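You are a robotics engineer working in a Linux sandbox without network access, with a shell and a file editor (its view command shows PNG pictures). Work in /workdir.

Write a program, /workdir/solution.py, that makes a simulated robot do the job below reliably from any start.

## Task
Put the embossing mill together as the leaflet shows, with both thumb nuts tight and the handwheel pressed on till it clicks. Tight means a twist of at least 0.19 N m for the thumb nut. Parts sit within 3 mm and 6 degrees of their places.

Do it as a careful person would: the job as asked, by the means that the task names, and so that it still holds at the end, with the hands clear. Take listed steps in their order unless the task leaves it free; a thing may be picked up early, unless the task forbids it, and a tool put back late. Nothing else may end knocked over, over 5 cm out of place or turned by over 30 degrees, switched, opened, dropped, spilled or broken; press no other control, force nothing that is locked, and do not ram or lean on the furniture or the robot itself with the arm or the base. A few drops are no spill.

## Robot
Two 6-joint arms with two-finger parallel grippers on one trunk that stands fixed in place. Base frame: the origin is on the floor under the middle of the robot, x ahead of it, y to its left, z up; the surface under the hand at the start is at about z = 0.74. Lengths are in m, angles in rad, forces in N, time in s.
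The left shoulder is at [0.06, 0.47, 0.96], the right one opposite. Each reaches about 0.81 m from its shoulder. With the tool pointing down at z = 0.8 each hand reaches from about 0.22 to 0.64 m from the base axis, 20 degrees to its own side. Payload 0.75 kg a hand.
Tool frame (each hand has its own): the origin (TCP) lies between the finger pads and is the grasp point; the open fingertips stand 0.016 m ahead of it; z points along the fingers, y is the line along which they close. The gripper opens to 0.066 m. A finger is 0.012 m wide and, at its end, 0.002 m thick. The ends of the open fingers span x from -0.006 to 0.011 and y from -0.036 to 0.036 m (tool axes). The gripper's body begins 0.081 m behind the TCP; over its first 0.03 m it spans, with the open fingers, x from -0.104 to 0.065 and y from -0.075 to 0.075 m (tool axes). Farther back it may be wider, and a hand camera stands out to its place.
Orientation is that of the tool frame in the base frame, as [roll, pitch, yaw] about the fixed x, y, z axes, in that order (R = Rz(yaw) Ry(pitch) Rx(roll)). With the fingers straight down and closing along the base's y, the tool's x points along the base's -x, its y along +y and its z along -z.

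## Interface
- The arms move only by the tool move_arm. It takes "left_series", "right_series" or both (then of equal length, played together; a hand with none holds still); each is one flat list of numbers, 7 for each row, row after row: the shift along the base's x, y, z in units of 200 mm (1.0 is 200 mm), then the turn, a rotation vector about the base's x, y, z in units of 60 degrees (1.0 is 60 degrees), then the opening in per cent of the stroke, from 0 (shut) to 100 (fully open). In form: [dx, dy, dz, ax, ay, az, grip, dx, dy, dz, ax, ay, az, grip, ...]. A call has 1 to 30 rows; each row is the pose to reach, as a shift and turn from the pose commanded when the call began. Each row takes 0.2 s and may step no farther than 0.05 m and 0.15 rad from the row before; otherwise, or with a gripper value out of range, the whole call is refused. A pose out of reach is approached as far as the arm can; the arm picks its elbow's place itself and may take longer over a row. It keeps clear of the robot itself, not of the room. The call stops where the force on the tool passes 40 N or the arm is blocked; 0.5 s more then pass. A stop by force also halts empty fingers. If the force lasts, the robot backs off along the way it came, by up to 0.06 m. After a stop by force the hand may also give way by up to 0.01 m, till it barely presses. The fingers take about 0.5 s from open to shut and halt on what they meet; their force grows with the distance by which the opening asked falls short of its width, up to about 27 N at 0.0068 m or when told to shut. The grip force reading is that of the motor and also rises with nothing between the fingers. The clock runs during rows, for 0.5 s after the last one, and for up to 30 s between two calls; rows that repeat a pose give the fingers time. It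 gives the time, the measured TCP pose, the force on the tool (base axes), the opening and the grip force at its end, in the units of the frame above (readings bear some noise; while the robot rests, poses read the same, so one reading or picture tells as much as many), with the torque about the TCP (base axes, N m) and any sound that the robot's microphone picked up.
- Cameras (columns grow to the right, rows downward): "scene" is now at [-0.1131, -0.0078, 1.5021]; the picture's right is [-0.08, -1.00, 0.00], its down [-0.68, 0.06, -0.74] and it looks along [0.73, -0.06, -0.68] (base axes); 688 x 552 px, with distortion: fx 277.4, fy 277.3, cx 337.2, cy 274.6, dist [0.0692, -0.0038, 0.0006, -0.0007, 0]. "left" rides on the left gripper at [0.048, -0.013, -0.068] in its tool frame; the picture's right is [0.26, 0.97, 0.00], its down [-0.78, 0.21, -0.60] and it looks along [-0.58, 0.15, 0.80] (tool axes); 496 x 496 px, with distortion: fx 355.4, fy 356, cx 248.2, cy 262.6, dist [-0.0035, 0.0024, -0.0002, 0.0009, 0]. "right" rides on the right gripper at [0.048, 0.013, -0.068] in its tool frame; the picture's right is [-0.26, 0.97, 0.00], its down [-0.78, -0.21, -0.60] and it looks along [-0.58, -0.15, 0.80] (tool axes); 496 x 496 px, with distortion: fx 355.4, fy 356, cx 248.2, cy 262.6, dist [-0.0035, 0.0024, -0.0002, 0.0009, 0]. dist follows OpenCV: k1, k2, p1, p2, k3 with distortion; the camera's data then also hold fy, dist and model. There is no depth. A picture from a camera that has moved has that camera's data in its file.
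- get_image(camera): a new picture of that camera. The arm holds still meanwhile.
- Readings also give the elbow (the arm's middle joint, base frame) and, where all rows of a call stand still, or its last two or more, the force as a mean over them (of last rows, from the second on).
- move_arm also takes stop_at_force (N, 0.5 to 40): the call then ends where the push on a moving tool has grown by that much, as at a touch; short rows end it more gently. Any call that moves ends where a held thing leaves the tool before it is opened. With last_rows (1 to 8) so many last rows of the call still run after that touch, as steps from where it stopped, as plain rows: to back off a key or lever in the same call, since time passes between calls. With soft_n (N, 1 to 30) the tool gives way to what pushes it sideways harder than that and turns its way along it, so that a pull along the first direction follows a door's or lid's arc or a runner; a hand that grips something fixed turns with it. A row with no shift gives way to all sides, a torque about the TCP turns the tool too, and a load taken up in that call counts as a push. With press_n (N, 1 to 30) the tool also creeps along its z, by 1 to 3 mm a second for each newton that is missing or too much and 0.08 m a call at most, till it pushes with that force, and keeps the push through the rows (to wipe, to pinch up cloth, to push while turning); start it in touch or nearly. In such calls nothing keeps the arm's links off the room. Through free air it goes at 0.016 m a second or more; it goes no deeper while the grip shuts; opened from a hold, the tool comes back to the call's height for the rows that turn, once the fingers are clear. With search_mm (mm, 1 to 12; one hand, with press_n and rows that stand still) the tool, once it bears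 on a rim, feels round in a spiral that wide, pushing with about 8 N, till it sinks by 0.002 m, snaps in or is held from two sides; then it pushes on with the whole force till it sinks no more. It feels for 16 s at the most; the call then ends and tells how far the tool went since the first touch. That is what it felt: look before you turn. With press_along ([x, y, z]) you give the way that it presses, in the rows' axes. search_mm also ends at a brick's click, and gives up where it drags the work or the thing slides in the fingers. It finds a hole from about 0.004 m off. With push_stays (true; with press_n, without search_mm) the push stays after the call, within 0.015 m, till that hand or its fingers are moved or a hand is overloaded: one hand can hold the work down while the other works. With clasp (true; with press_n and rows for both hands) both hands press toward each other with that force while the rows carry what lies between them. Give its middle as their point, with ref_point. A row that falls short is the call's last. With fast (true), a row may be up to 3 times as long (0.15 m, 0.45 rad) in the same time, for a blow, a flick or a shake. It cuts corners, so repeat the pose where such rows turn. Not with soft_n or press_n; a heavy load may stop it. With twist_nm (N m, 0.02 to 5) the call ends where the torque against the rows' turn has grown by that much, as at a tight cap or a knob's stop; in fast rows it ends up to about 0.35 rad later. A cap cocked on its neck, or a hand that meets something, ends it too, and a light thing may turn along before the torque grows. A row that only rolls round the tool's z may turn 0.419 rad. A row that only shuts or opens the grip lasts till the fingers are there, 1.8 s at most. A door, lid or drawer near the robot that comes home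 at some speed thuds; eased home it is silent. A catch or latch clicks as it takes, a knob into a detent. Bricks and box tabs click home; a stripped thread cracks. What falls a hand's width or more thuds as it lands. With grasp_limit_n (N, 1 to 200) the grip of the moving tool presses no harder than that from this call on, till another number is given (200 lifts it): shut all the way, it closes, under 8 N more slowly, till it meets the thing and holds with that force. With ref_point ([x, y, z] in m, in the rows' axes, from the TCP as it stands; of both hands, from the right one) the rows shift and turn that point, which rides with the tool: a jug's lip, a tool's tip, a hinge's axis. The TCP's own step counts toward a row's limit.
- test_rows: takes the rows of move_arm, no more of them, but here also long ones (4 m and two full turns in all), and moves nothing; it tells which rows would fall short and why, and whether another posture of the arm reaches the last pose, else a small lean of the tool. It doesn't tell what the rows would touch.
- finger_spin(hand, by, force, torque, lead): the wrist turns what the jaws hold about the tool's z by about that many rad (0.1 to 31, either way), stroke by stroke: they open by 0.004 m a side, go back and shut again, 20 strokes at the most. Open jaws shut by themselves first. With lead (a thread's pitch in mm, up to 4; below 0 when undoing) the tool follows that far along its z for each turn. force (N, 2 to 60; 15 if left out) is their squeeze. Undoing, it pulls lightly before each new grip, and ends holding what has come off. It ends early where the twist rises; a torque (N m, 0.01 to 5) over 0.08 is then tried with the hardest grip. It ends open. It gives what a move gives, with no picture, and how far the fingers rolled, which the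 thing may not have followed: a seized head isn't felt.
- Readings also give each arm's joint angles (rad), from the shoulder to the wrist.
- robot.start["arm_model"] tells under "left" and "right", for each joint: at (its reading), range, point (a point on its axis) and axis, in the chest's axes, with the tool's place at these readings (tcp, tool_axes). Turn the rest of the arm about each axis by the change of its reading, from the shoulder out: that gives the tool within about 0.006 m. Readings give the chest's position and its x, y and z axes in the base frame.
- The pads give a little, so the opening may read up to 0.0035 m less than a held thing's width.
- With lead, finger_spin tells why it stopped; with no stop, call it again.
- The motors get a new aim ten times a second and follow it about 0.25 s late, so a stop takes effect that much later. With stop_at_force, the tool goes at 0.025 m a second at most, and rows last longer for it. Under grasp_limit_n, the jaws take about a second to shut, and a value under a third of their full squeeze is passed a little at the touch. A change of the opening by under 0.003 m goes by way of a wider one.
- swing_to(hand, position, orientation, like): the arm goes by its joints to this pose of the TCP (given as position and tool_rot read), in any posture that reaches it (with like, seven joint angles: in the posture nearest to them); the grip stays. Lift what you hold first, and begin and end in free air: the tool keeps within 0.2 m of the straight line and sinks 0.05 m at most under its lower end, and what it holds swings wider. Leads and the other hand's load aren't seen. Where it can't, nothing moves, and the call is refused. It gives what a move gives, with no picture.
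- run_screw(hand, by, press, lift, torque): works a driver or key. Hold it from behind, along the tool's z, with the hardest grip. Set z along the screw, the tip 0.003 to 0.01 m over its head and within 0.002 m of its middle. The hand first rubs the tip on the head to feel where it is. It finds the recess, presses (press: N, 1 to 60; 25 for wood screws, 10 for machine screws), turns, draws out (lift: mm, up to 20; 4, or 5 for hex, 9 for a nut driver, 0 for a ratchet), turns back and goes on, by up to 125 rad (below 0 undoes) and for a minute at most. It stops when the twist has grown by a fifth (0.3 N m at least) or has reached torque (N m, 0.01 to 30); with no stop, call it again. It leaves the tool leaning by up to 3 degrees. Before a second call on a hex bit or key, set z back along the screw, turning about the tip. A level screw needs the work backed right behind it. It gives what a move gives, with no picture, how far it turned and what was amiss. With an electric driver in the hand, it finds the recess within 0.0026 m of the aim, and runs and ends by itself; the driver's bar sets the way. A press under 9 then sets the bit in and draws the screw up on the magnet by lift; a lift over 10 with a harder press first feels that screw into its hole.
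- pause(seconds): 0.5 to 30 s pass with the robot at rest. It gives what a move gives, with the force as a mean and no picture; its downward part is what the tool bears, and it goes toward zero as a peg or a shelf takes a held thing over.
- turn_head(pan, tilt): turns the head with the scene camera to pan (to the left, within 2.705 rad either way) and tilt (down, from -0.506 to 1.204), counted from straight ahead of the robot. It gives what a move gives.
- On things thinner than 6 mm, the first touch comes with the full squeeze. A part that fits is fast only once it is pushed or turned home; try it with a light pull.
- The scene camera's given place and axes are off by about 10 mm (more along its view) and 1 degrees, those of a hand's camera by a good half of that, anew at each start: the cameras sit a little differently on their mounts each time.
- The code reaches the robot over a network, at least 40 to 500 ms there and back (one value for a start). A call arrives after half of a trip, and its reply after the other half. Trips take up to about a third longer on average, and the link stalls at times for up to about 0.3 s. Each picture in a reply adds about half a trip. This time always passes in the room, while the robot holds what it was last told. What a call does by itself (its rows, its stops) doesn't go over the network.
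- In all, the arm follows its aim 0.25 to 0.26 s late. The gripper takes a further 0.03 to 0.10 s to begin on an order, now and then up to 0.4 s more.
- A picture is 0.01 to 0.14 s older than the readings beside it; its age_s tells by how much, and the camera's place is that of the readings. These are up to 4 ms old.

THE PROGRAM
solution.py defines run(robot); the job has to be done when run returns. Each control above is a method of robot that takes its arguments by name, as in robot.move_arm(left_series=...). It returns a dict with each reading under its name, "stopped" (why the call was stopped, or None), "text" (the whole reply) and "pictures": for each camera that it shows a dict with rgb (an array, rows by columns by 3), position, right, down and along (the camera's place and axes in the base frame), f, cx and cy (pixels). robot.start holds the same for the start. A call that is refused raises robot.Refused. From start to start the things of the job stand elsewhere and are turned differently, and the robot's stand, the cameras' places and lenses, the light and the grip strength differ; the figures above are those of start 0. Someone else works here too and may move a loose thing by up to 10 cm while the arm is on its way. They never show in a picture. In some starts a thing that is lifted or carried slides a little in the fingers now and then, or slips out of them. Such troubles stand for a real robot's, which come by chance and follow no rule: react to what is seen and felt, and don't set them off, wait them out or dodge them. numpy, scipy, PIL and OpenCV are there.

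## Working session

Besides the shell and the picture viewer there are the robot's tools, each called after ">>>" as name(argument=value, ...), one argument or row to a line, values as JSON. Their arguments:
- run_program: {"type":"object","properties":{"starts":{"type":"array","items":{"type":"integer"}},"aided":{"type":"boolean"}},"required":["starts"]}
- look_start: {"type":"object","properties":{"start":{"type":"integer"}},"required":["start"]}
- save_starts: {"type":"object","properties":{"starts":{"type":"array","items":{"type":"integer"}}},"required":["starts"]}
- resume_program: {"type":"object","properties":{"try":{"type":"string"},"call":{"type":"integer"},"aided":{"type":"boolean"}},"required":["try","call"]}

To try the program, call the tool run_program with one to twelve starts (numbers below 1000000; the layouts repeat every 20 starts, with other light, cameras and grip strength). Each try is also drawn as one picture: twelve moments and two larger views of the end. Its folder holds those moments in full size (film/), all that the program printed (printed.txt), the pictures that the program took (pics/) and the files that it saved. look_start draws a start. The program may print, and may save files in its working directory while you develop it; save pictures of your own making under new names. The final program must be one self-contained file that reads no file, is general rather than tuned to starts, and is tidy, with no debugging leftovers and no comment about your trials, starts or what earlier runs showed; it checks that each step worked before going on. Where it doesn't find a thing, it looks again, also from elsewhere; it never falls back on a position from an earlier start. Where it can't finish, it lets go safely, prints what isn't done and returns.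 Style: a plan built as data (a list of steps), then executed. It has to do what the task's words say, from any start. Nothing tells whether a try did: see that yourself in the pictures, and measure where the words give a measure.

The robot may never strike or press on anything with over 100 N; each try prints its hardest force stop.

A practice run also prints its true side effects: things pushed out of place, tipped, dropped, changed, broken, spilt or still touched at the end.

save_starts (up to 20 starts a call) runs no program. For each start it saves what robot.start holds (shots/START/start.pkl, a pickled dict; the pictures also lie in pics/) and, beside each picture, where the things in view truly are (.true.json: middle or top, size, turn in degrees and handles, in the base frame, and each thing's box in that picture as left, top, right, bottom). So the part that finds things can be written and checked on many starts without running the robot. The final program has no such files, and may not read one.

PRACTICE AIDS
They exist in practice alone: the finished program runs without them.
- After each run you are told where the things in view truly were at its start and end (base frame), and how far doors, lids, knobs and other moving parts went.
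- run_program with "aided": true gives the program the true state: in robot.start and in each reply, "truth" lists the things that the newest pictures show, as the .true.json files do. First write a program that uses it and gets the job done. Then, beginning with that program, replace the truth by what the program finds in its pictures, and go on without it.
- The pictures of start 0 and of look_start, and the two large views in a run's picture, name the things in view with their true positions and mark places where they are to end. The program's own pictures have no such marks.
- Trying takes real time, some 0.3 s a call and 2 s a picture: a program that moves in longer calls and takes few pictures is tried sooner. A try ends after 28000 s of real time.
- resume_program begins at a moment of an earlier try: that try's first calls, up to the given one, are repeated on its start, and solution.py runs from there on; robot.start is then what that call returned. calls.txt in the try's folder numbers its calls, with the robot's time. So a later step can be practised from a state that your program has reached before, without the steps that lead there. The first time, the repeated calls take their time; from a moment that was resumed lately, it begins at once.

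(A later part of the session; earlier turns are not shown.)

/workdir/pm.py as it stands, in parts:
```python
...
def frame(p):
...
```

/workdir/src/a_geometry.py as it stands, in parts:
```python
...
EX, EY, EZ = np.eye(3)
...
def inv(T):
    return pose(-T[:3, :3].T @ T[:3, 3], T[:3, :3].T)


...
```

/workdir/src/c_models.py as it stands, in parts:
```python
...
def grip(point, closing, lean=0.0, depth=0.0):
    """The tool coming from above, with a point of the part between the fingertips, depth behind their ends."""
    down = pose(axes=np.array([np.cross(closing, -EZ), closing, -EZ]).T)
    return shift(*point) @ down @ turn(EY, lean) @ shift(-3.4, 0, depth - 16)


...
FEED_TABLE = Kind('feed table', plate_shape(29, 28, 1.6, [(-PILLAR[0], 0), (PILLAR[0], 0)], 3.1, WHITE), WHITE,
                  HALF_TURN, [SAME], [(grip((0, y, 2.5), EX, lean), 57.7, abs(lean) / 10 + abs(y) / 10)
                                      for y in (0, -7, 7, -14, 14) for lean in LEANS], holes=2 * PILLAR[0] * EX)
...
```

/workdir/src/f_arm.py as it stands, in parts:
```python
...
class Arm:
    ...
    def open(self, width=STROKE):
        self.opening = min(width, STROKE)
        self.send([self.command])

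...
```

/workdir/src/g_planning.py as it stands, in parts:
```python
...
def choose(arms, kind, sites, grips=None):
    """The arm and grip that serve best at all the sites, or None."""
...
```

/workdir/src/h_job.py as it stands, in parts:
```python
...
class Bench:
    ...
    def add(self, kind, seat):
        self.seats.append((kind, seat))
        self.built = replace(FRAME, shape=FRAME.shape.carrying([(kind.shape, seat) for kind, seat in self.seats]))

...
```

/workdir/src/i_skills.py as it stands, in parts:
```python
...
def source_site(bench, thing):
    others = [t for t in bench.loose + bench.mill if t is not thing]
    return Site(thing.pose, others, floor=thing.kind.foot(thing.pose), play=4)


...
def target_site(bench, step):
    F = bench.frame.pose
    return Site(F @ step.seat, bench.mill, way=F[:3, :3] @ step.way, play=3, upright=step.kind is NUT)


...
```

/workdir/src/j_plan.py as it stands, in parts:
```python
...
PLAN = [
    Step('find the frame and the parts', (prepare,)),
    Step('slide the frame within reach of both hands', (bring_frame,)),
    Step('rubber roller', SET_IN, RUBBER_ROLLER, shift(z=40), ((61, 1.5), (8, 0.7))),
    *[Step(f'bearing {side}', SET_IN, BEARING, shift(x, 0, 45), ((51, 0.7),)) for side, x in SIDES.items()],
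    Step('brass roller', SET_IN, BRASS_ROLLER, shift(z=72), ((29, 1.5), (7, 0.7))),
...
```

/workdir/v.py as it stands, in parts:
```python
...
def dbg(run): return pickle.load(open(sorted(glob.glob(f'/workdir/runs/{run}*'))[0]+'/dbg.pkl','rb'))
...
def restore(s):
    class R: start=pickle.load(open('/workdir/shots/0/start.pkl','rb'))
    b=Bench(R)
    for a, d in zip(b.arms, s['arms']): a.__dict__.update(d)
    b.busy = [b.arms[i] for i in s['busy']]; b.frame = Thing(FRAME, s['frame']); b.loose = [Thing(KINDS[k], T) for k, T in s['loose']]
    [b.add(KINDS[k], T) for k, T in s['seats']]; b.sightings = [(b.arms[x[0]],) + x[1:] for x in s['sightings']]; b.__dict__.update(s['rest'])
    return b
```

```bash
cd /workdir; f=runs/029_start1/printed.txt; awk '/=== step 12/{p=1} p' $f | grep -v '^    fit' | cut -c1-190 | sed -n 44,190p
```

```text
   => along 10.25 (10.4) aside 3.22 off [-0.45  3.16 10.25 -0.08 -0.4  -0.05]
      mv l c807 err [ 2.22  3.03  0.63  0.15  0.24 -0.03] F [-1.2, 9.9, -0.2] w 56.8
      mv l c808 err [2.75 2.31 0.46 0.4  0.16 0.35] F [1.2, 5.6, 2.1] w 56.8
      mv l c809 err [ 2.88  1.29  0.67 -0.22 -0.26  0.02] F [8.7, -4.2, 0.0] w 56.8
      mv l c810 err [ 2.71  1.48  0.76 -0.06 -0.17  0.06] F [1.1, 10.6, 2.2] w 56.8
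      mv l c811 err [ 2.71  1.48  0.67 -0.05 -0.17  0.06] F [2.4, 8.0, 3.6] w 56.8
      mv l c812 err [ 2.7   1.51  0.68 -0.01 -0.15  0.07] F [3.5, 8.5, 3.7] w 56.8
  P139 left call 813 tool [382.47   0.41 816.13] w 56.8
   => along 10.49 (10.5) aside 3.29 off [-0.83  3.15 10.49  0.1  -0.05  0.1 ]
      mv l c814 err [2.43 1.86 0.48 0.02 0.08 0.21] F [3.2, 11.5, 1.1] w 56.8
      mv l c815 err [2.4  1.81 0.41 0.04 0.09 0.22] F [4.9, 8.1, 3.7] w 56.8
      mv l c816 err [2.51 1.8  0.38 0.05 0.09 0.22] F [9.3, 4.5, 7.6] w 56.8
      mv l c817 err [ 2.89  1.39  0.18 -0.11 -0.05  0.16] F [10.2, 2.5, 10.2] w 56.8
      mv l c818 err [ 2.8   1.67  0.25  0.04 -0.2   0.21] F [5.8, 10.4, 2.7] w 56.8
      mv l c819 err [ 2.58  1.87  0.54  0.42 -0.01  0.31] F [3.5, 14.3, 1.0] w 56.8
  P140 left call 820 tool [382.34   0.49 816.15] w 56.8
   => along 10.43 (10.5) aside 3.20 off [-1.39  2.64 10.43  0.22  0.22  0.63]
      mv contact l c821 err [ 2.51  1.43  6.67  0.05 -0.26  0.58] F [5.2, 16.0, 14.2] w 56.8
      push [-1.5  -1.05 -1.8 ] c822 tool [383.89  -1.27 812.84] F [8.7, 8.4, 11.9]
      push [-1.5  -0.06 -1.8 ] c823 tool [384.05  -1.65 812.54] F [9.6, 6.7, 13.1]
      push [-1.5   0.49 -1.79] c824 tool [383.92  -2.28 811.8 ] F [14.0, 1.5, 14.4]
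      push [-1.5   0.87 -1.79] c825 tool [384.04  -2.46 811.55] F [15.9, -1.0, 15.1]
      push [-1.5   1.5  -1.79] c826 tool [384.28  -2.21 811.13] F [18.0, -3.4, 15.2]
      push [-1.5   1.5  -1.79] c827 tool [384.2   -2.03 811.01] F [19.2, -6.7, 14.7]
      push [-1.5   1.5  -0.39] c828 tool [384.17  -1.88 811.11] F [21.6, -9.2, 14.2]
      push [-1.5   1.5  -0.39] c829 tool [384.09  -1.86 811.22] F [23.7, -11.4, 12.8]
      push [-1.5   1.5  -0.39] c830 tool [383.35  -0.58 811.21] F [23.3, -11.7, 13.0]
      mv contact l c831 err [ 0.51  4.39 -8.63  0.61  0.21  1.35] F [5.9, 13.6, -3.4] w 56.7
  P141 left call 832 tool [380.85   2.7  812.03] w 56.7
   => along 8.96 (12.0) aside 4.15 off [-1.87  2.83  9.   -7.45  1.18  0.16]
      mv l c833 err [10.13  3.47  2.22 -0.55 -0.39  0.07] F [17.5, -5.6, 3.7] w 56.7
      mv l c834 err [ 8.92  5.46  1.56  0.13 -0.21  0.77] F [11.7, 11.1, 5.9] w 56.7
   reply move_arm [] stopped in row 3 (left hand): the arm was blocked (hand on something outside); the commanded pose is now the measured one
feed table by the studs: the left arm was stopped: stopped in row 3 (left hand): the arm was blocked (hand on something outside); the commanded pose is now the measured one
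      mv contact l c836 err [-1.33  0.72 -8.14  0.75  0.6  -0.33] F [-0.6, -0.6, -4.2] w 56.7
      mv l c838 err [-23.04 -30.52   0.74  -1.02   0.9   -3.72] F [3.1, -1.8, 1.6] w 56.7
      mv r c839 err [ 0.97 -1.1  -0.2   0.12 -0.04 -0.18] F [-2.2, -4.6, -2.1] w 65.7
  P142 right call 840 tool [ 244.45  -84.   1026.87] w 65.7
   offsets [ -6.43  -1.56   0.82  46.57 -47.14 -10.9 ] [-6.5  -2.91 12.61 54.64 -4.83 11.33] [316.82 -17.27 -70.98]
      mv r c841 err [ 0.39  0.62  5.02  0.36 -0.65  0.45] F [3.3, 2.1, 0.4] w 65.7
      mv l c842 err [-0.38  1.27 -2.55  0.15  0.59 -0.56] F [1.7, -2.5, 8.9] w 56.7
  P143 left call 843 tool [376.42   4.85 827.13] w 56.7
   => along 22.41 (22.6) aside 3.92 off [-3.62  1.49 22.41 -0.44  0.45  0.01]
      mv l c844 err [ 5.55  1.78 10.13  0.17 -0.34 -0.51] F [-4.8, 10.7, 17.5] w 56.7
      mv l c845 err [ 6.94  1.47  9.63 -0.02 -0.64 -0.68] F [0.7, 4.2, 25.6] w 56.6
      mv l c846 err [10.47  5.72 -7.36 -0.34 -0.42  1.73] F [6.7, -1.6, 12.8] w 56.6
      mv l c847 err [ 9.12  6.55 -6.93 -0.07  0.    1.6 ] F [11.3, -4.9, -2.3] w 57.0
      mv l c848 err [ 5.74  8.57 -6.28  0.88  0.39  1.51] F [11.6, -1.0, -3.6] w 57.0
      mv l c849 err [ 5.26  8.68 -6.    0.93  0.46  1.54] F [11.9, 0.8, -6.6] w 57.0
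  P144 left call 850 tool [381.22   9.69 808.83] w 57.0
   => along 6.39 (10.8) aside 10.64 off [ -3.46   8.7    6.46 -10.91   0.98   0.7 ]
      mv l c851 err [16.22  9.14  2.75  0.02  0.1   0.49] F [20.4, -6.7, -2.5] w 57.0
   reply move_arm [] stopped in row 4 (left hand): the arm was blocked (hand on something outside); the commanded pose is now the measured one
feed table by the studs: the left arm was stopped: stopped in row 4 (left hand): the arm was blocked (hand on something outside); the commanded pose is now the measured one
      mv contact l c853 err [-0.44  0.63 -6.5   0.64  0.47 -0.24] F [-0.1, -0.4, -3.5] w 57.0
      mv l c855 err [-20.46 -29.64   4.73  -1.26  -0.3   -4.85] F [3.5, -2.4, 0.5] w 57.0
      mv r c856 err [-1.    0.13 -2.78 -0.16  0.48 -0.09] F [-1.9, -4.5, -1.6] w 65.7
  P145 right call 857 tool [ 240.24  -80.59 1024.29] w 65.7
   offsets [ -6.07  -2.4    2.58  45.91 -49.42  -9.94] [-6.29 -3.03 12.82 54.43 -4.94 12.06] [313.66 -15.51 -68.84]
      mv r c858 err [ 0.01  1.48  4.5   0.08 -0.6   0.42] F [3.3, 2.1, 0.4] w 65.7
      mv l c859 err [ 1.85  1.15  6.89  0.31  0.08 -0.55] F [-0.5, -0.4, 11.0] w 57.0
  P146 left call 860 tool [372.44   7.88 836.  ] w 57.0
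   => along 31.78 (32.0) aside 6.06 off [-2.99  5.28 31.78  0.3   0.47  0.05]
      mv l c861 err [ 6.86  1.32 21.28  0.25 -0.92 -1.43] F [-4.8, 9.0, 31.3] w 57.0
   reply move_arm [] stopped in row 4 (left hand): the force on the tool passed its limit at 40 N (the readings are from after the stop); the commanded pose is now the measured one
feed table by the studs: the left arm was stopped: stopped in row 4 (left hand): the force on the tool passed its limit at 40 N (the readings are from after the stop); the commanded pose is 
      mv contact l c863 err [ 1.62 -1.33 -7.31  0.81  0.01  0.15] F [-0.2, 0.2, -3.6] w 56.4
      mv l c865 err [-0.27 -6.68 -9.71 -0.53  0.68  3.27] F [2.8, -2.5, 0.2] w 56.4
      mv r c866 err [ 0.63  0.47 -3.21 -1.12  0.28  0.15] F [-2.7, -5.6, -2.3] w 65.7
  P147 right call 867 tool [ 258.58  -97.55 1023.86] w 65.7
   offsets [ -6.64  -3.25   4.32  46.58 -50.69 -10.98] [-6.59 -2.38 11.74 54.6  -4.51 11.42] [310.51 -17.4  -68.69]
      mv r c868 err [ 0.8   1.68  0.08  0.33 -0.25  0.12] F [2.6, 1.8, 1.4] w 65.7
      mv l c869 err [ 4.99  3.74  5.96  1.1   0.19 -1.02] F [-3.1, 6.4, 21.4] w 57.0
  P148 left call 870 tool [372.32   8.71 835.  ] w 57.0
   => along 30.99 (31.6) aside 7.66 off [-3.95  6.41 30.99  0.21  1.41 -0.54]
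   reply move_arm [] stopped in row 5 (left hand): the force on the tool passed its limit at 47 N (the readings are from after the stop); the commanded pose is now the measured one
feed table by the studs: the left arm was stopped: stopped in row 5 (left hand): the force on the tool passed its limit at 47 N (the readings are from after the stop); the commanded pose is 
      mv contact l c872 err [-0.19  0.23 -7.77  0.79  0.52  0.14] F [0.8, -0.6, -3.4] w 56.9
      mv l c874 err [-1.6  -3.57 -6.17 -0.2   0.2   1.62] F [2.8, -2.5, 0.0] w 56.9
      mv r c875 err [ 2.33  2.19 -7.71 -1.33  0.26  0.18] F [-1.0, -4.3, -2.0] w 65.7
  P149 right call 876 tool [ 259.7   -96.38 1019.36] w 65.7
   offsets [ -7.04  -3.63   5.11  47.12 -51.28 -11.85] [-6.76 -2.01 11.11 54.75 -4.26 10.88] [310.38 -17.48 -68.61]
      mv r c877 err [ 0.48  1.76 -2.64  0.3   0.27  0.07] F [2.9, 3.2, 1.0] w 65.7
      mv l c878 err [ 4.66  4.28  6.09  0.95  0.15 -1.24] F [-1.6, 3.9, 21.8] w 56.8
  P150 left call 879 tool [371.79   9.26 835.07] w 56.8
   => along 29.61 (31.2) aside 8.79 off [-5.45  6.71 29.62  3.81  0.15 -1.08]
      mv l c880 err [ 8.6   2.03 16.64 -0.04 -0.71 -0.55] F [-9.2, 23.2, 29.7] w 56.8
   reply move_arm [] stopped in row 3 (left hand): the force on the tool passed its limit at 48 N (the readings are from after the stop); the commanded pose is now the measured one
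feed table by the studs: the left arm was stopped: stopped in row 3 (left hand): the force on the tool passed its limit at 48 N (the readings are from after the stop); the commanded pose is 
      mv contact l c882 err [ 1.31 -2.62 -7.16  0.75  0.45  0.01] F [-1.1, 0.2, -3.0] w 57.0
      mv l c886 err [-12.8   -2.16 -20.59   2.4    1.51   3.19] F [1.8, -1.2, 0.4] w 57.0
      mv l c887 err [-2.06  1.5  -1.15  0.32  0.32 -0.03] F [0.8, -0.8, -3.3] w 57.0
      mv l c888 err [ 1.25 -1.06  0.77 -0.07 -0.17 -0.02] F [0.8, -1.3, -2.7] w 57.0
      mv l c889 err [ 1.03 -1.01  0.6  -0.29 -0.14 -0.14] F [4.8, -3.1, -3.0] w 57.0
      mv contact l c890 err [ 0.58 -0.03  3.78 -0.25  0.12 -0.34] F [0.6, -0.1, 13.4] w 57.0
      mv l c893 err [-2.07  1.32 -1.8   0.49  0.26  0.35] F [-0.6, -0.5, -3.3] w 66.0
      mv l c895 err [ 0.52  0.43  4.61 -0.5  -0.52 -0.27] F [3.7, -2.8, 1.7] w 66.0
Not done: feed table by the studs; feed table by the dowels; handwheel
END 895 calls, 151 pictures, 1210 s real, 122 s cpu
```

```bash
cd /workdir; python3 v.py 029_start1 133 135 136 137 138 139; ls runs/029_start1/film
```

```text
00_0s.png
01_36s.png
02_110s.png
03_160s.png
04_267s.png
05_379s.png
06_580s.png
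07_794s.png
08_977s.png
09_1145s.png
10_1412s.png
11_1571s.png
```

View /workdir/pics/m.png

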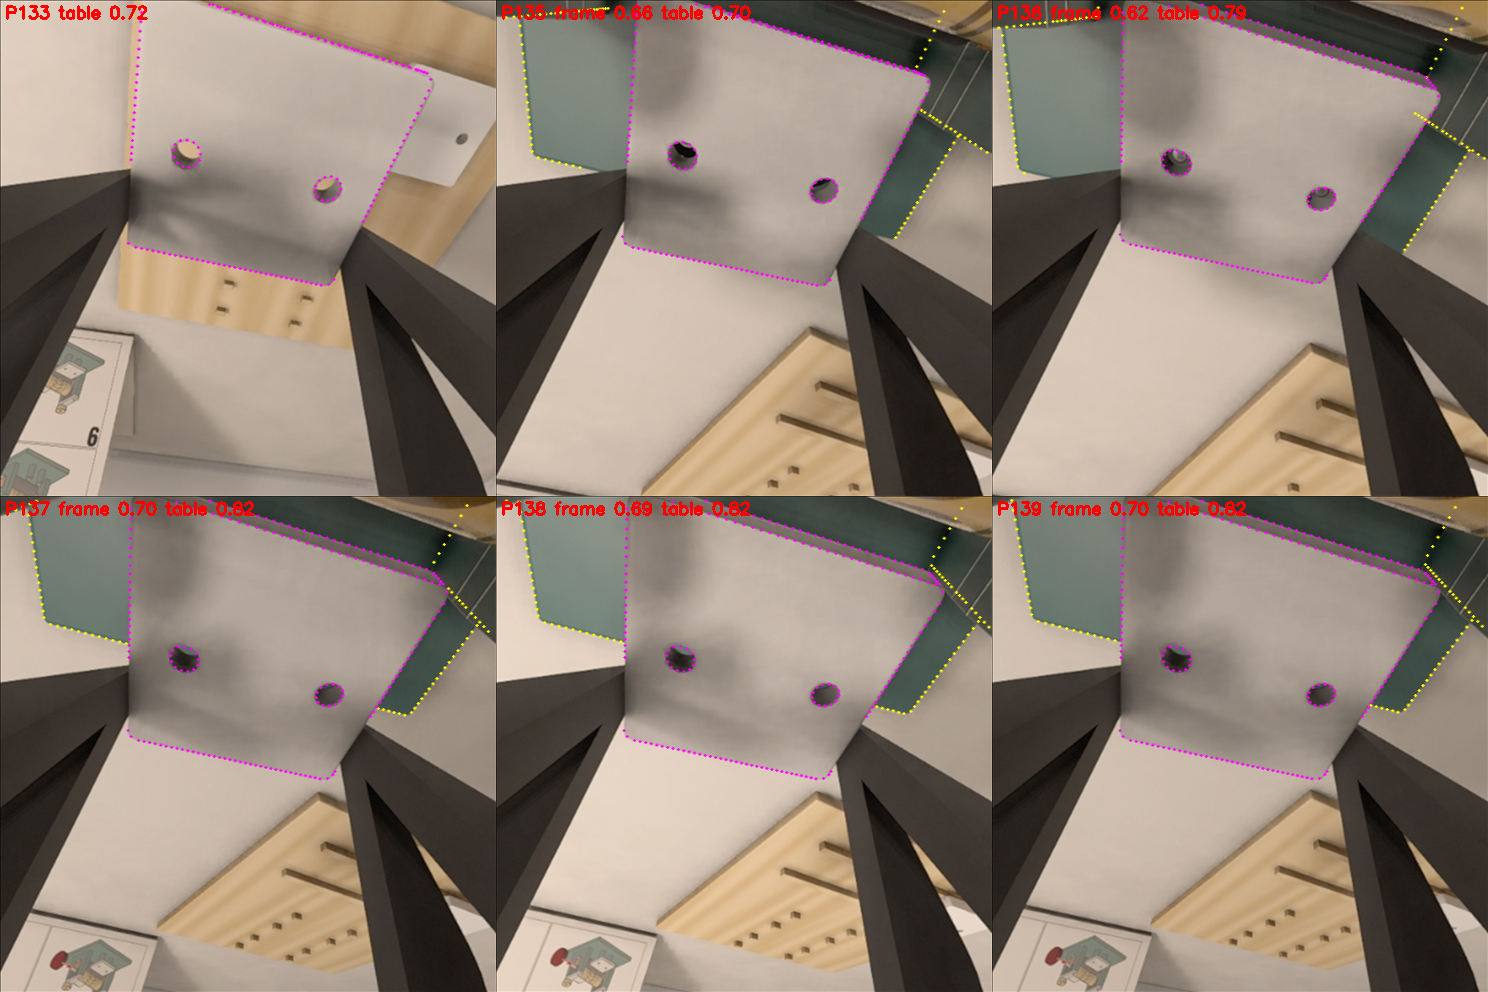

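```bash
cd /workdir; f=runs/029_start2/printed.txt; awk '/=== step 12/{p=1} p' $f | grep -vE '^    fit feed|offsets' | cut -c1-150 | sed -n 12,70p; echo; f=runs/029_start4/printed.txt; awk '/=== step 6/{p=1} p' $f | cut -c1-170 | head -14
```

```text
   shut 56.4 33.5
      mv l c875 err [-2.05  1.33 -4.88  0.26  0.53 -0.14] F [1.4, -1.6, -4.6] w 56.4
      mv l c876 err [-0.9   0.53 -0.45 -0.2  -0.08 -0.18] F [1.1, -0.4, -3.4] w 56.4
  P147 left call 877 tool [516.43 256.79 897.65] w 56.4
      mv l c878 err [-1.73  0.24 -2.54  0.36  0.16  0.06] F [-6.1, 9.8, 0.5] w 56.4
  P148 left call 879 tool [392.77 -12.45 827.24] w 56.4
    fit mill frame 0.77 e25 d[ 0.31 -0.55 -2.17 -0.04 -0.09 -0.18] sd[0.65 0.66 0.52 0.47 0.44 0.46]
   => along 23.95 (24.1) aside 2.42 off [-1.64 -1.78 23.95 -0.33  0.47  0.12]
      mv l c880 err [ 1.5  -1.73  5.64 -0.28 -0.18  0.2 ] F [0.0, 0.0, 1.9] w 56.4
      mv l c881 err [ 1.42 -0.03  0.23  0.02 -0.25 -0.04] F [1.6, -3.3, -1.2] w 56.4
      mv l c882 err [-1.07  1.31 -2.69  0.14  0.34  0.03] F [6.6, -9.1, -1.7] w 56.4
      mv l c883 err [-0.71  0.99 -1.26  0.22  0.2  -0.01] F [3.2, -5.3, -1.9] w 56.4
      mv l c884 err [ 1.39  0.27  1.07  0.06 -0.42 -0.09] F [5.5, -8.2, -2.9] w 56.4
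      mv l c885 err [-0.57 -1.66  1.44 -0.49  0.18  0.12] F [1.9, -2.7, -1.6] w 56.4
  P149 left call 886 tool [394.31 -15.08 814.91] w 56.4
    fit mill frame 0.76 e21 d[ 1.24  0.42 -2.1  -0.01 -0.08 -0.05] sd[0.75 0.46 0.54 0.47 0.46 0.5 ]
   => along 11.61 (11.8) aside 2.87 off [ 1.58 -2.38 11.61 -0.39 -0.54  0.15]
      mv l c887 err [ 1.57  0.02  2.6  -0.24 -0.25  0.01] F [-6.9, 9.6, -0.7] w 56.4
      mv l c888 err [-0.87  0.69 -0.83  0.29  0.09  0.09] F [-8.0, 10.2, 0.7] w 56.4
      mv l c889 err [ 0.25 -0.68 -0.77 -0.14 -0.18  0.06] F [-5.1, 7.8, -0.7] w 56.4
      mv l c890 err [ 0.18 -0.92  0.06 -0.17 -0.2   0.04] F [1.0, -0.2, -1.4] w 56.4
      mv l c891 err [-1.34  0.58  0.3   0.19  0.42 -0.09] F [-5.6, 6.7, -1.3] w 56.4
      mv l c892 err [ 0.46 -0.78  1.88 -0.1  -0.06 -0.06] F [-6.7, 9.8, -0.4] w 56.4
  P150 left call 893 tool [396.33 -13.9  815.31] w 56.4
    fit mill frame 0.75 e20 d[ 0.07  0.2  -2.28 -0.02 -0.06 -0.07] sd[0.86 0.5  0.54 0.47 0.46 0.51]
   => along 12.09 (12.2) aside 1.03 off [ 1.03 -0.04 12.09 -0.06 -0.18 -0.01]
      mv contact l c894 err [ 2.05 -1.66  4.49 -0.52 -0.52 -0.01] F [0.4, 0.0, 7.4] w 56.4
      push [-1.5   1.45 -1.8 ] c895 tool [398.71 -14.33 808.97] F [7.1, -10.1, 9.0]
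      push [-1.5   1.37 -1.8 ] c896 tool [398.57 -13.73 809.21] F [8.3, -10.4, 8.7]
      push [-1.5   1.5  -1.81] c897 tool [397.68 -13.13 808.59] F [8.6, -11.8, 8.9]
      push [-1.5   0.62 -1.8 ] c898 tool [397.01 -11.52 807.53] F [7.6, -10.0, 10.0]
      push [-1.12 -0.58 -1.8 ] c899 tool [396.81 -11.3  807.11] F [4.8, -5.3, 10.3]
      push [-1.5  -1.39 -1.8 ] c900 tool [396.62 -11.21 806.7 ] F [4.9, -5.9, 9.9]
      push [-1.5 -1.5 -1.8] c901 tool [396.49 -11.31 806.59] F [2.5, -1.5, 12.5]
      push [-1.36 -1.4  -0.4 ] c902 tool [396.39 -11.49 806.59] F [-1.6, 5.9, 10.6]
      push [-1.25 -1.14 -0.4 ] c903 tool [396.01 -11.61 806.1 ] F [-0.3, 3.4, 11.2]
      mv contact l c904 err [ 0.6  -0.58  5.01 -0.53 -0.38 -0.41] F [-7.5, 10.3, 3.7] w 56.8
      push [-0.54  0.49 -1.8 ] c905 tool [396.67 -13.66 805.68] F [-7.0, 10.1, 5.8]
      push [-0.99  1.12 -1.8 ] c906 tool [396.77 -13.64 804.87] F [1.7, -2.7, 10.6]
      push [-0.59  0.53 -1.8 ] c907 tool [396.69 -13.84 803.98] F [1.8, -4.3, 12.2]
      push [-0.55  0.72 -1.8 ] c908 tool [396.48 -13.59 803.49] F [4.7, -4.9, 12.5]
      push [-0.43  0.59 -1.8 ] c909 tool [396.55 -13.53 802.74] F [4.1, -6.0, 12.6]
      push [-0.52  0.61 -1.8 ] c910 tool [396.26 -13.42 801.42] F [2.4, -3.8, 14.0]
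      push [-0.31  0.57 -1.8 ] c911 tool [395.93 -12.98 800.57] F [2.9, -5.6, 12.7]
  P151 left call 912 tool [395.93 -12.98 800.57] w 56.8
    fit mill frame 0.45 e10 d[ 0.99  0.53 -2.03 -0.07 -0.04 -0.03] sd[0.57 0.62 0.6  0.38 0.48 0.56]
    fit mill frame 0.38 e7 d[ 5.56  1.96 -2.05 -0.02 -0.03 -0.05] sd[0.72 0.74 0.57 0.32 0.48 0.74]
    fit mill frame 0.38 e7 d[ 5.7   1.99 -2.06  0.04 -0.01 -0.06] sd[0.74 0.76 0.58 0.35 0.48 0.77]
   => along 4.95 (14.9) aside 2.45 off [  0.25  -1.48   5.33 -25.11   0.05  -1.22]
      mv contact l c913 err [14.8   5.25 -0.29 -0.47 -0.56  0.82] F [10.6, -12.5, -4.4] w 56.7
  P152 left call 914 tool [406.56  -8.41 816.85] w 56.7
    fit mill frame 0.08 e-3 d[0.12 0.39 0.12 0.01 0.   0.03] sd[0.9  1.44 1.97 0.5  0.5  1.07]
    fit mill frame 0.09 e-3 d[ 0.21  0.4   0.03  0.   -0.    0.14] sd[1.51 2.16 2.08 0.5  0.5  2.44]
    fit mill frame 0.08 e-3 d[-0.04  0.79  0.    0.    0.   -0.28] sd[1.2  1.72 2.11 0.5  0.5  1.83]
feed table by the studs: the mill frame is not where it was
      mv contact l c915 err [-1.33  0.86 -3.74 -0.02  0.22 -0.27] F [0.4, -1.5, -3.1] w 56.7
      mv l c917 err [ 1.49 -0.95  5.23 -0.51 -1.52  0.08] F [4.2, -2.8, 0.7] w 56.7
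      mv r c918 err [ 1.97 -1.51  1.18  0.32 -0.18 -0.21] F [-2.4, -4.9, -2.8] w 65.9
  P153 right call 919 tool [ 255.85  -96.51 1016.17] w 65.9

=== step 6 pressure block far from the handwheel: call 337, t 620.5, 390 s real, 62 s cpu
 pick pressure block at [ 500.26 -400.1   758.98] by right cost 4.2 grip [  0.  -14.7  32. ] leans [0, 0]
      mv r c340 err [ 0.65  0.55  4.42  0.03 -0.26 -0.34] F [1.0, 0.5, 1.1] w 65.8
  P74 right call 341 tool [ 515.57 -399.78  843.81] w 65.8
    fit pressure block 0.71 e45 d[-5.95 -0.79 -0.29 -0.11  0.02 -0.22] sd[0.3  0.24 0.94 0.56 0.69 0.49]
pressure block far from the handwheel: no grip gets the pressure block from where it lies to its place
      mv contact r c342 err [-0.71 -0.14 -1.84 -0.01  0.09  0.01] F [0.0, 0.3, -3.0] w 65.8
      mv r c345 err [-0.33  2.09  0.97  0.05  0.15  0.41] F [0.0, -0.5, -3.9] w 65.8
  P75 right call 346 tool [ 273.92  -59.55 1056.42] w 65.8
    fit mill frame 0.65 e235 d[ 1.8   0.59  1.14  0.27 -0.16 -0.01] sd[0.16 0.18 0.46 0.17 0.15 0.12]
   offsets [ -6.32  -6.54  23.1   -2.02 -29.67  11.34] [-22.13   6.69 -10.18  40.74 -47.02  43.16] [331.52 -26.2  -72.35]
pressure block far from the handwheel: no grip gets the pressure block from where it lies to its place
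      mv contact r c347 err [ 0.12  0.26  0.46  0.18 -0.05 -0.  ] F [-3.3, -6.3, -3.6] w 65.8
      mv r c350 err [-0.18 -0.37  2.18  0.04 -0.17  0.22] F [3.3, 7.7, 2.8] w 65.8
```

```bash
cd /workdir; f=runs/029_start5/printed.txt; awk '/=== step 12/{p=1} /=== step 14/{p=0} p' $f | grep -vE '^    fit feed|offsets|      mv l|      mv r' | cut -c1-140 | head -90
```

```text
=== step 12 feed table by the studs: call 830, t 1455.8, 1034 s real, 115 s cpu
 pick feed table at [505.34 250.52 756.39] by left cost 9.1 grip [  0.  -17.4  18.5] leans [0, 0]
  P138 left call 834 tool [524.45 251.36 838.22] w 65.9
  P139 left call 836 tool [519.72 252.2  794.84] w 65.9
   shut 57.0 23.0
  P140 left call 845 tool [516.29 256.12 899.44] w 57.0
  P141 left call 847 tool [382.91 -25.4  830.72] w 57.0
    fit mill frame 0.59 e23 d[ 1.59 -1.99 -2.03 -0.1  -0.2   0.17] sd[0.45 0.46 0.46 0.41 0.34 0.3 ]
   => along 26.46 (26.7) aside 3.99 off [-2.83 -2.66 26.46 -0.55  0.51 -0.53]
  P142 left call 854 tool [386.92 -27.91 817.03] w 57.0
    fit mill frame 0.71 e26 d[ 0.48  0.43 -2.07  0.   -0.01 -0.07] sd[0.42 0.45 0.51 0.46 0.39 0.31]
   => along 12.72 (12.8) aside 1.28 off [ 1.25  0.   12.72  0.22 -0.24  0.1 ]
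  P143 left call 861 tool [386.11 -26.89 816.83] w 57.0
    fit mill frame 0.70 e24 d[-0.14  0.07 -2.05 -0.01 -0.01 -0.04] sd[0.49 0.46 0.51 0.46 0.4  0.34]
   => along 12.58 (12.7) aside 0.52 off [-0.03 -0.42 12.58 -0.02  0.31  0.23]
      mv contact l c862 err [-0.6   0.22 -1.59  0.01  0.13 -0.07] F [1.4, -1.5, -0.8] w 57.0
      mv contact l c863 err [-0.64  0.27  2.62 -0.32 -0.16 -0.26] F [-6.4, 8.3, 8.8] w 57.0
      push [ 0.49 -0.19 -1.8 ] c864 tool [385.87 -26.58 804.38] F [-5.3, 7.2, 8.5]
      push [ 0.92 -0.22 -1.8 ] c865 tool [386.02 -26.75 804.35] F [-10.0, 13.9, 10.9]
  P144 left call 866 tool [386.02 -26.75 804.35] w 57.0
    fit mill frame 0.62 e21 d[ 0.55 -0.01 -2.17 -0.03 -0.03  0.  ] sd[0.55 0.45 0.49 0.44 0.44 0.31]
   => along 0.37 (0.5) aside 1.17 off [-0.33 -1.02  0.37 -0.31 -0.25 -0.27]
  P145 left call 871 tool [386.42 -27.49 824.14] w 63.8
    fit mill frame 0.69 e29 d[-0.74 -0.54 -1.98 -0.13 -0.01  0.17] sd[0.32 0.41 0.46 0.43 0.32 0.29]
   inspect 0.3 (0.6) score 0.80 frame [322.11 -47.37] -72.6
=== step 13 feed table by the dowels: call 871, t 1461.5, 1075 s real, 120 s cpu
 pick feed table at [503.22 140.59 757.38] by left cost 2.5 grip [  0.  -17.4  18.5] leans [0, 0]
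  P146 left call 875 tool [485.4  141.66 833.09] w 63.8
  P147 left call 877 tool [483.54 144.15 797.  ] w 63.8
   shut 57.1 22.7
  P148 left call 889 tool [483.39 142.35 897.1 ] w 57.1
  P149 left call 891 tool [257.28 -68.41 832.3 ] w 57.1
    fit mill frame 0.72 e31 d[ 0.82  0.99 -1.27  0.08 -0.13 -0.49] sd[0.34 0.47 0.55 0.44 0.39 0.32]
   => along 27.32 (27.5) aside 2.97 off [ 2.1  -1.89 27.32  0.41 -0.17  0.43]
  P150 left call 897 tool [258.68 -65.91 814.79] w 57.1
    fit mill frame 0.61 e22 d[-1.59 -0.56 -1.54  0.12 -0.02  0.04] sd[0.47 0.37 0.47 0.29 0.45 0.25]
   => along 9.98 (10.1) aside 1.85 off [-0.05  1.81  9.98  0.39  0.16 -0.17]
  P151 left call 903 tool [256.96 -66.48 815.36] w 57.1
    fit mill frame 0.68 e24 d[-0.07  0.24 -1.41  0.11 -0.07 -0.14] sd[0.57 0.39 0.5  0.43 0.45 0.44]
   => along 10.19 (10.3) aside 0.36 off [ 0.36 -0.09 10.19 -0.28 -0.34  0.  ]
      mv contact l c904 err [ 1.01 -1.81  4.74 -0.79 -0.04  0.12] F [0.7, -0.7, 6.1] w 57.1
      push [-0.81  1.5  -1.8 ] c905 tool [257.53 -68.01 811.73] F [0.9, -2.1, 5.2]
      push [-0.55  1.5  -1.8 ] c906 tool [257.48 -68.25 810.95] F [2.3, -6.9, 9.0]
      push [-0.57  1.5  -1.8 ] c907 tool [257.17 -67.94 810.46] F [2.8, -7.7, 10.4]
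      push [-0.69  1.5  -1.79] c908 tool [256.77 -67.62 809.85] F [3.3, -9.4, 10.7]
      push [-0.07  1.46 -1.8 ] c909 tool [257.15 -64.62 803.99] F [3.6, -9.7, 2.6]
      mv contact l c910 err [ 0.43  0.71  1.65 -0.23 -0.16  0.08] F [-3.2, 7.0, 0.4] w 57.1
      push [-0.38 -0.52 -1.8 ] c911 tool [257.63 -65.93 803.73] F [-2.9, 9.6, 2.9]
      push [-0.57 -0.24 -1.8 ] c912 tool [257.63 -65.93 803.73] F [-1.9, 5.4, 5.2]
      push [-1.07 -0.45 -1.8 ] c913 tool [257.63 -66.03 803.6 ] F [-0.3, 3.9, 8.1]
  P152 left call 914 tool [257.63 -66.03 803.6 ] w 57.1
    fit mill frame 0.72 e25 d[-0.06 -0.12 -1.71 -0.05 -0.01 -0.16] sd[0.43 0.39 0.43 0.35 0.43 0.24]
   => along 1.67 (5.5) aside 1.41 off [-0.02  1.51  1.72  9.42  0.4   0.6 ]
      mv contact l c915 err [ 0.06  1.49 -2.46  0.4  -0.13  0.41] F [-0.2, -1.0, -3.6] w 57.1
  P153 left call 916 tool [258.83 -63.9  817.11] w 57.1
    fit mill frame 0.68 e30 d[ 2.13  1.19 -1.62  0.33 -0.25  0.51] sd[0.28 0.43 0.42 0.3  0.37 0.26]
   => along 12.81 (12.9) aside 2.34 off [-1.79 -1.46 12.81 -0.11  0.07 -0.11]
  P154 left call 923 tool [261.52 -64.17 814.03] w 57.1
    fit mill frame 0.66 e27 d[ 0.37  0.72 -1.93  0.15 -0.06  0.08] sd[0.29 0.47 0.54 0.39 0.44 0.28]
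   => along 9.85 (10.0) aside 0.63 off [-0.31  0.55  9.85  0.38 -0.11  0.02]
      mv contact l c924 err [-0.89 -0.54 -2.47  0.13 -0.04 -0.11] F [-0.3, 0.8, 3.7] w 57.1
      mv contact l c925 err [-0.79 -0.73  2.53 -0.03  0.09 -0.08] F [-0.6, 0.5, 13.2] w 57.1
      push [ 0.65  0.6  -1.8 ] c926 tool [260.31 -65.18 804.31] F [1.2, -1.8, 14.5]
      push [ 1.43  0.92 -1.8 ] c927 tool [260.31 -65.18 804.31] F [-1.7, 4.1, 13.4]
  P155 left call 928 tool [260.31 -65.18 804.31] w 57.1
    fit mill frame 0.69 e24 d[-1.42 -1.27 -2.11 -0.2  -0.14 -0.91] sd[0.27 0.55 0.52 0.39 0.41 0.35]
   => along 0.39 (0.6) aside 1.35 off [ 0.45  0.85  0.39  0.43 -0.11  1.07]
  P156 left call 933 tool [259.97 -64.17 819.69] w 63.9
    fit mill frame 0.68 e32 d[ 1.46  0.8  -1.82  0.33 -0.21  0.76] sd[0.26 0.4  0.42 0.28 0.37 0.24]
   inspect 0.2 (0.4) score 0.81 frame [323.17 -45.74] -72.9
```

```bash
cd /workdir; cat dev.py; cat t5.py | head -40; python3 -c "
import json;d=json.load(open('shots/1/pics/000_scene.true.json'));print(json.dumps(d)[:900])"
```

```text
import pickle,json,glob,sys,time
def load_src(*names):
    for f in sorted(glob.glob('/workdir/src/*.py')):
        if not names or f.split('/')[-1][0] in names: exec(compile(open(f).read(),f,'exec'),globals())
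load_src()
np.set_printoptions(precision=2,suppress=True,linewidth=170)
def logs(run): return pickle.load(open(glob.glob(f'/workdir/runs/{run}*')[0]+'/log.pkl','rb'))
def mont(ims,cols=3,size=None,out='/workdir/pics/m.png'):
    if size: ims=[cv2.resize(i,(size,size),interpolation=cv2.INTER_CUBIC if size>i.shape[0] else cv2.INTER_AREA) for i in ims]
    ims=list(ims)
    while len(ims)%cols: ims.append(ims[0]*0)
    cv2.imwrite(out,np.vstack([np.hstack(ims[i:i+cols]) for i in range(0,len(ims),cols)]))
def zoom(rgb,c=None,half=248,size=600,gamma=0.7,pts=(),text=''):
    c=np.array([247.5,247.5] if c is None else c); k=size/(2*half)
    M=np.array([[k,0,size/2-k*c[0]],[0,k,size/2-k*c[1]]])
    im=cv2.warpAffine(np.ascontiguousarray(rgb[:,:,::-1]),M,(size,size),flags=cv2.INTER_CUBIC)
    im=(255*(im/255.)**gamma).astype(np.uint8)
    for P,col in pts:
        for p in np.array(P).reshape(-1,2):
            q=M[:,:2]@p+M[:,2]
            if np.isfinite(q).all() and abs(q).max()<5000: cv2.circle(im,(int(q[0]*16),int(q[1]*16)),14,col,-1,cv2.LINE_AA,4)
    if text: cv2.putText(im,text,(5,18),0,0.55,(0,0,255),2)
    return im
from v import *
D=dbg('021_start0'); b=restore(D['states'][10])
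for n in (1,2,3,4,71,72):
    P=pic(D,n); t=time.time(); r=find(P,b.built,1.5); print(n,[(round(f.score,2),f.pose[:3,3],round(heading(f.pose),1)) for f in r],round(time.time()-t,1))
    f=fit(P,b.built.shape,b.frame.pose,spread((5,5,3),(1,1,4))); print('   ',f.score,f.pose[:3,3],heading(f.pose))
{"time_s": 0.0, "things": [{"name": "mill frame", "centre": [0.552, -0.041, 0.797], "size": [0.15, 0.172, 0.114], "yaw": -93.0, "tilt": 0, "foot_top_z": [0.74, 0.854], "box": [258, 235, 307, 288]}, {"name": "rubber roller", "centre": [0.672, 0.2, 0.764], "size": [0.032, 0.032, 0.128], "yaw": 180.0, "tilt": 90, "foot_top_z": [0.748, 0.78], "box": [193, 254, 220, 259]}, {"name": "brass roller", "centre": [0.602, 0.19, 0.764], "size": [0.032, 0.032, 0.148], "yaw": 180.0, "tilt": 90, "foot_top_z": [0.748, 0.78], "box": [193, 259, 233, 273]}, {"name": "bronze bearing", "centre": [0.495, -0.225, 0.762], "size": [0.021, 0.03, 0.027], "yaw": -90.0, "tilt": 0, "foot_top_z": [0.748, 0.775], "box": [331, 255, 339, 268]}, {"name": "pressure block", "centre": [0.495, -0.34, 0.76], "size": [0.021, 0.03, 0.023], "yaw": -90.0, "tilt": 0, "foot_top_z": [0.748, 0.771], "box": [361, 250, 370, 261]}, {"name
```

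```bash
cd /workdir; cat > t6.py <<'E'
from v import *
for run in ('029_start1','029_start2','029_start5'):
    D=dbg(run); b=restore(D['states'][12])
    things=[t for t in b.loose if t.kind is FEED_TABLE]
    for si in (12,13):
        step=PLAN[si]; tg=target_site(b,step)
        for y in (0,-7,7):
          out=[]
          for lean in (0,10,-10,15,-15,20,-20,30,-30):
            g=[(grip((0,y,2.5),EX,lean),57.7,0)]
            for arm in b.arms:
                c=choose([arm],FEED_TABLE,[tg],g); d=choose([arm],FEED_TABLE,[source_site(b,things[0]),tg],g)
                if c:
                    loc=inv(b.frame.pose)@c.tools[0]
                    out.append(f"{arm.side[0]}{lean}{'o' if loc[1,0]*loc[1,3]>0 else 'i'}:{c.cost:.1f}/{d.cost if d else np.inf:.1f}")
          print(run,si,'y',y,' '.join(out))
        if si==12: b.add(step.kind,step.seat)
E
python3 t6.py
```

```text
029_start1 12 y 0 r10i:6.1/inf l10i:3.3/4.5 r-10o:7.5/inf l-10o:6.2/7.5 l15i:2.9/4.6 l-15o:2.5/4.9 l20i:6.1/8.5 l-20o:4.8/8.4
029_start1 12 y -7 r10i:7.8/inf l10i:1.8/3.0 l15i:3.9/5.5 l20i:8.0/11.2 l-20o:4.6/8.2
029_start1 12 y 7 r-10o:4.3/inf l-10o:1.4/2.7 l15i:5.0/6.7 l-15o:3.0/5.5 l20i:4.7/6.8 l-20o:6.3/10.2
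029_start1 13 y 0 r0i:5.3/inf l0i:5.3/5.9 r10i:0.2/inf l10i:0.2/1.5 r-10o:1.8/inf l-10o:1.8/3.1 r15i:0.4/inf l15i:0.4/2.0 r-15o:0.4/inf l-15o:0.4/2.7 r20i:0.6/inf l20i:0.5/2.9 r-20o:0.5/inf l-20o:0.5/4.1 r30i:1.2/inf l30i:0.9/inf r-30o:1.2/inf l-30o:0.9/inf
029_start1 13 y -7 r0i:0.7/inf l0i:0.7/1.4 r10i:0.3/inf l10i:0.3/1.5 r15i:0.4/inf l15i:0.4/2.0 r-15o:3.7/inf l-15o:3.7/5.9 r20i:0.6/inf l20i:0.6/3.8 r-20o:0.6/inf l-20o:0.6/4.2 r30i:1.3/inf l30i:1.0/inf r-30o:1.1/inf l-30o:0.9/inf
029_start1 13 y 7 r0o:4.9/inf l0o:4.9/5.5 r10i:2.0/inf l10i:2.0/3.3 r-10o:0.3/inf l-10o:0.3/1.6 r15i:0.3/inf l15i:0.3/2.0 r-15o:0.4/inf l-15o:0.4/2.8 r20i:0.5/inf l20i:0.5/2.6 r-20o:0.6/inf l-20o:0.6/4.5 r30i:1.2/inf l30i:0.9/inf r-30o:1.3/inf l-30o:1.0/inf
029_start2 12 y 0 r10i:5.1/inf l10i:10.5/11.7 r-10o:6.9/inf l-10o:12.0/13.3
029_start2 12 y -7 r10i:6.0/inf
029_start2 12 y 7 r-10o:3.3/inf r15i:11.7/inf
029_start2 13 y 0 r0i:5.3/inf l0i:5.4/6.0 r10i:0.2/inf l10i:0.3/1.5 r-10o:1.8/inf l-10o:1.8/3.0 r15i:0.4/inf l15i:0.4/2.0 r-15o:0.4/inf l-15o:0.4/2.4 r20i:0.7/inf l20i:0.5/4.0 r-20o:0.7/inf l-20o:0.5/4.1 r30i:1.6/inf l30i:1.0/inf r-30o:1.6/inf l-30o:1.0/inf
029_start2 13 y -7 r0i:0.7/inf l0i:0.8/1.4 r10i:0.3/inf l10i:0.3/1.5 r15i:0.4/inf l15i:0.4/2.1 r-15o:3.7/inf l-15o:3.7/5.7 r20i:0.8/inf l20i:0.6/4.5 r-20o:0.7/inf l-20o:0.6/4.0 r30i:1.7/inf l30i:1.1/inf r-30o:1.5/inf l-30o:0.9/inf
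029_start2 13 y 7 r0o:4.9/inf l0o:4.9/5.6 r10i:2.0/inf l10i:2.1/3.3 r-10o:0.3/inf l-10o:0.3/1.5 r15i:0.3/inf l15i:0.3/2.0 r-15o:0.4/inf l-15o:0.4/2.6 r20i:0.7/inf l20i:0.5/3.0 r-20o:0.8/inf l-20o:0.6/4.3 r30i:1.6/inf l30i:0.9/inf r-30o:1.7/inf l-30o:1.1/inf
029_start5 12 y 0 r10i:2.5/inf r-10o:5.5/inf r15i:3.5/inf r-15o:2.2/inf r-20o:9.4/inf
029_start5 12 y -7 r10i:1.2/inf r15i:6.3/inf r-20o:6.3/inf
029_start5 12 y 7 r-10o:0.6/inf r15i:4.7/inf r-15o:3.6/inf r20i:9.0/inf
029_start5 13 y 0 r0i:5.3/inf l0i:5.7/6.3 r10i:0.3/inf l10i:0.5/1.7 r-10o:1.8/inf l-10o:2.0/3.3 r15i:0.6/inf l15i:0.6/2.2 r-15o:0.5/inf l-15o:0.6/2.8 r20i:1.1/inf l20i:0.8/3.5 r-20o:1.0/inf l-20o:0.8/4.3 r30i:2.1/inf l30i:1.5/inf r-30o:2.0/inf l-30o:1.4/inf
029_start5 13 y -7 r0i:0.7/inf l0i:1.1/1.7 r10i:0.3/inf l10i:0.5/1.7 r15i:0.6/inf l15i:0.7/2.3 r-15o:3.9/inf l-15o:4.0/6.1 r20i:1.1/inf l20i:0.9/4.6 r-20o:1.0/inf l-20o:0.8/4.3 r30i:2.1/inf l30i:1.7/inf r-30o:1.9/inf l-30o:1.3/inf
029_start5 13 y 7 r0o:4.9/inf l0o:5.3/5.9 r10i:2.1/inf l10i:2.3/3.5 r-10o:0.3/inf l-10o:0.5/1.8 r15i:0.5/inf l15i:0.6/2.2 r-15o:0.6/inf l-15o:0.7/3.0 r20i:1.0/inf l20i:0.7/2.9 r-20o:1.1/inf l-20o:0.8/4.8 r30i:2.0/inf l30i:1.4/inf r-30o:2.1/inf l-30o:1.6/inf
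```

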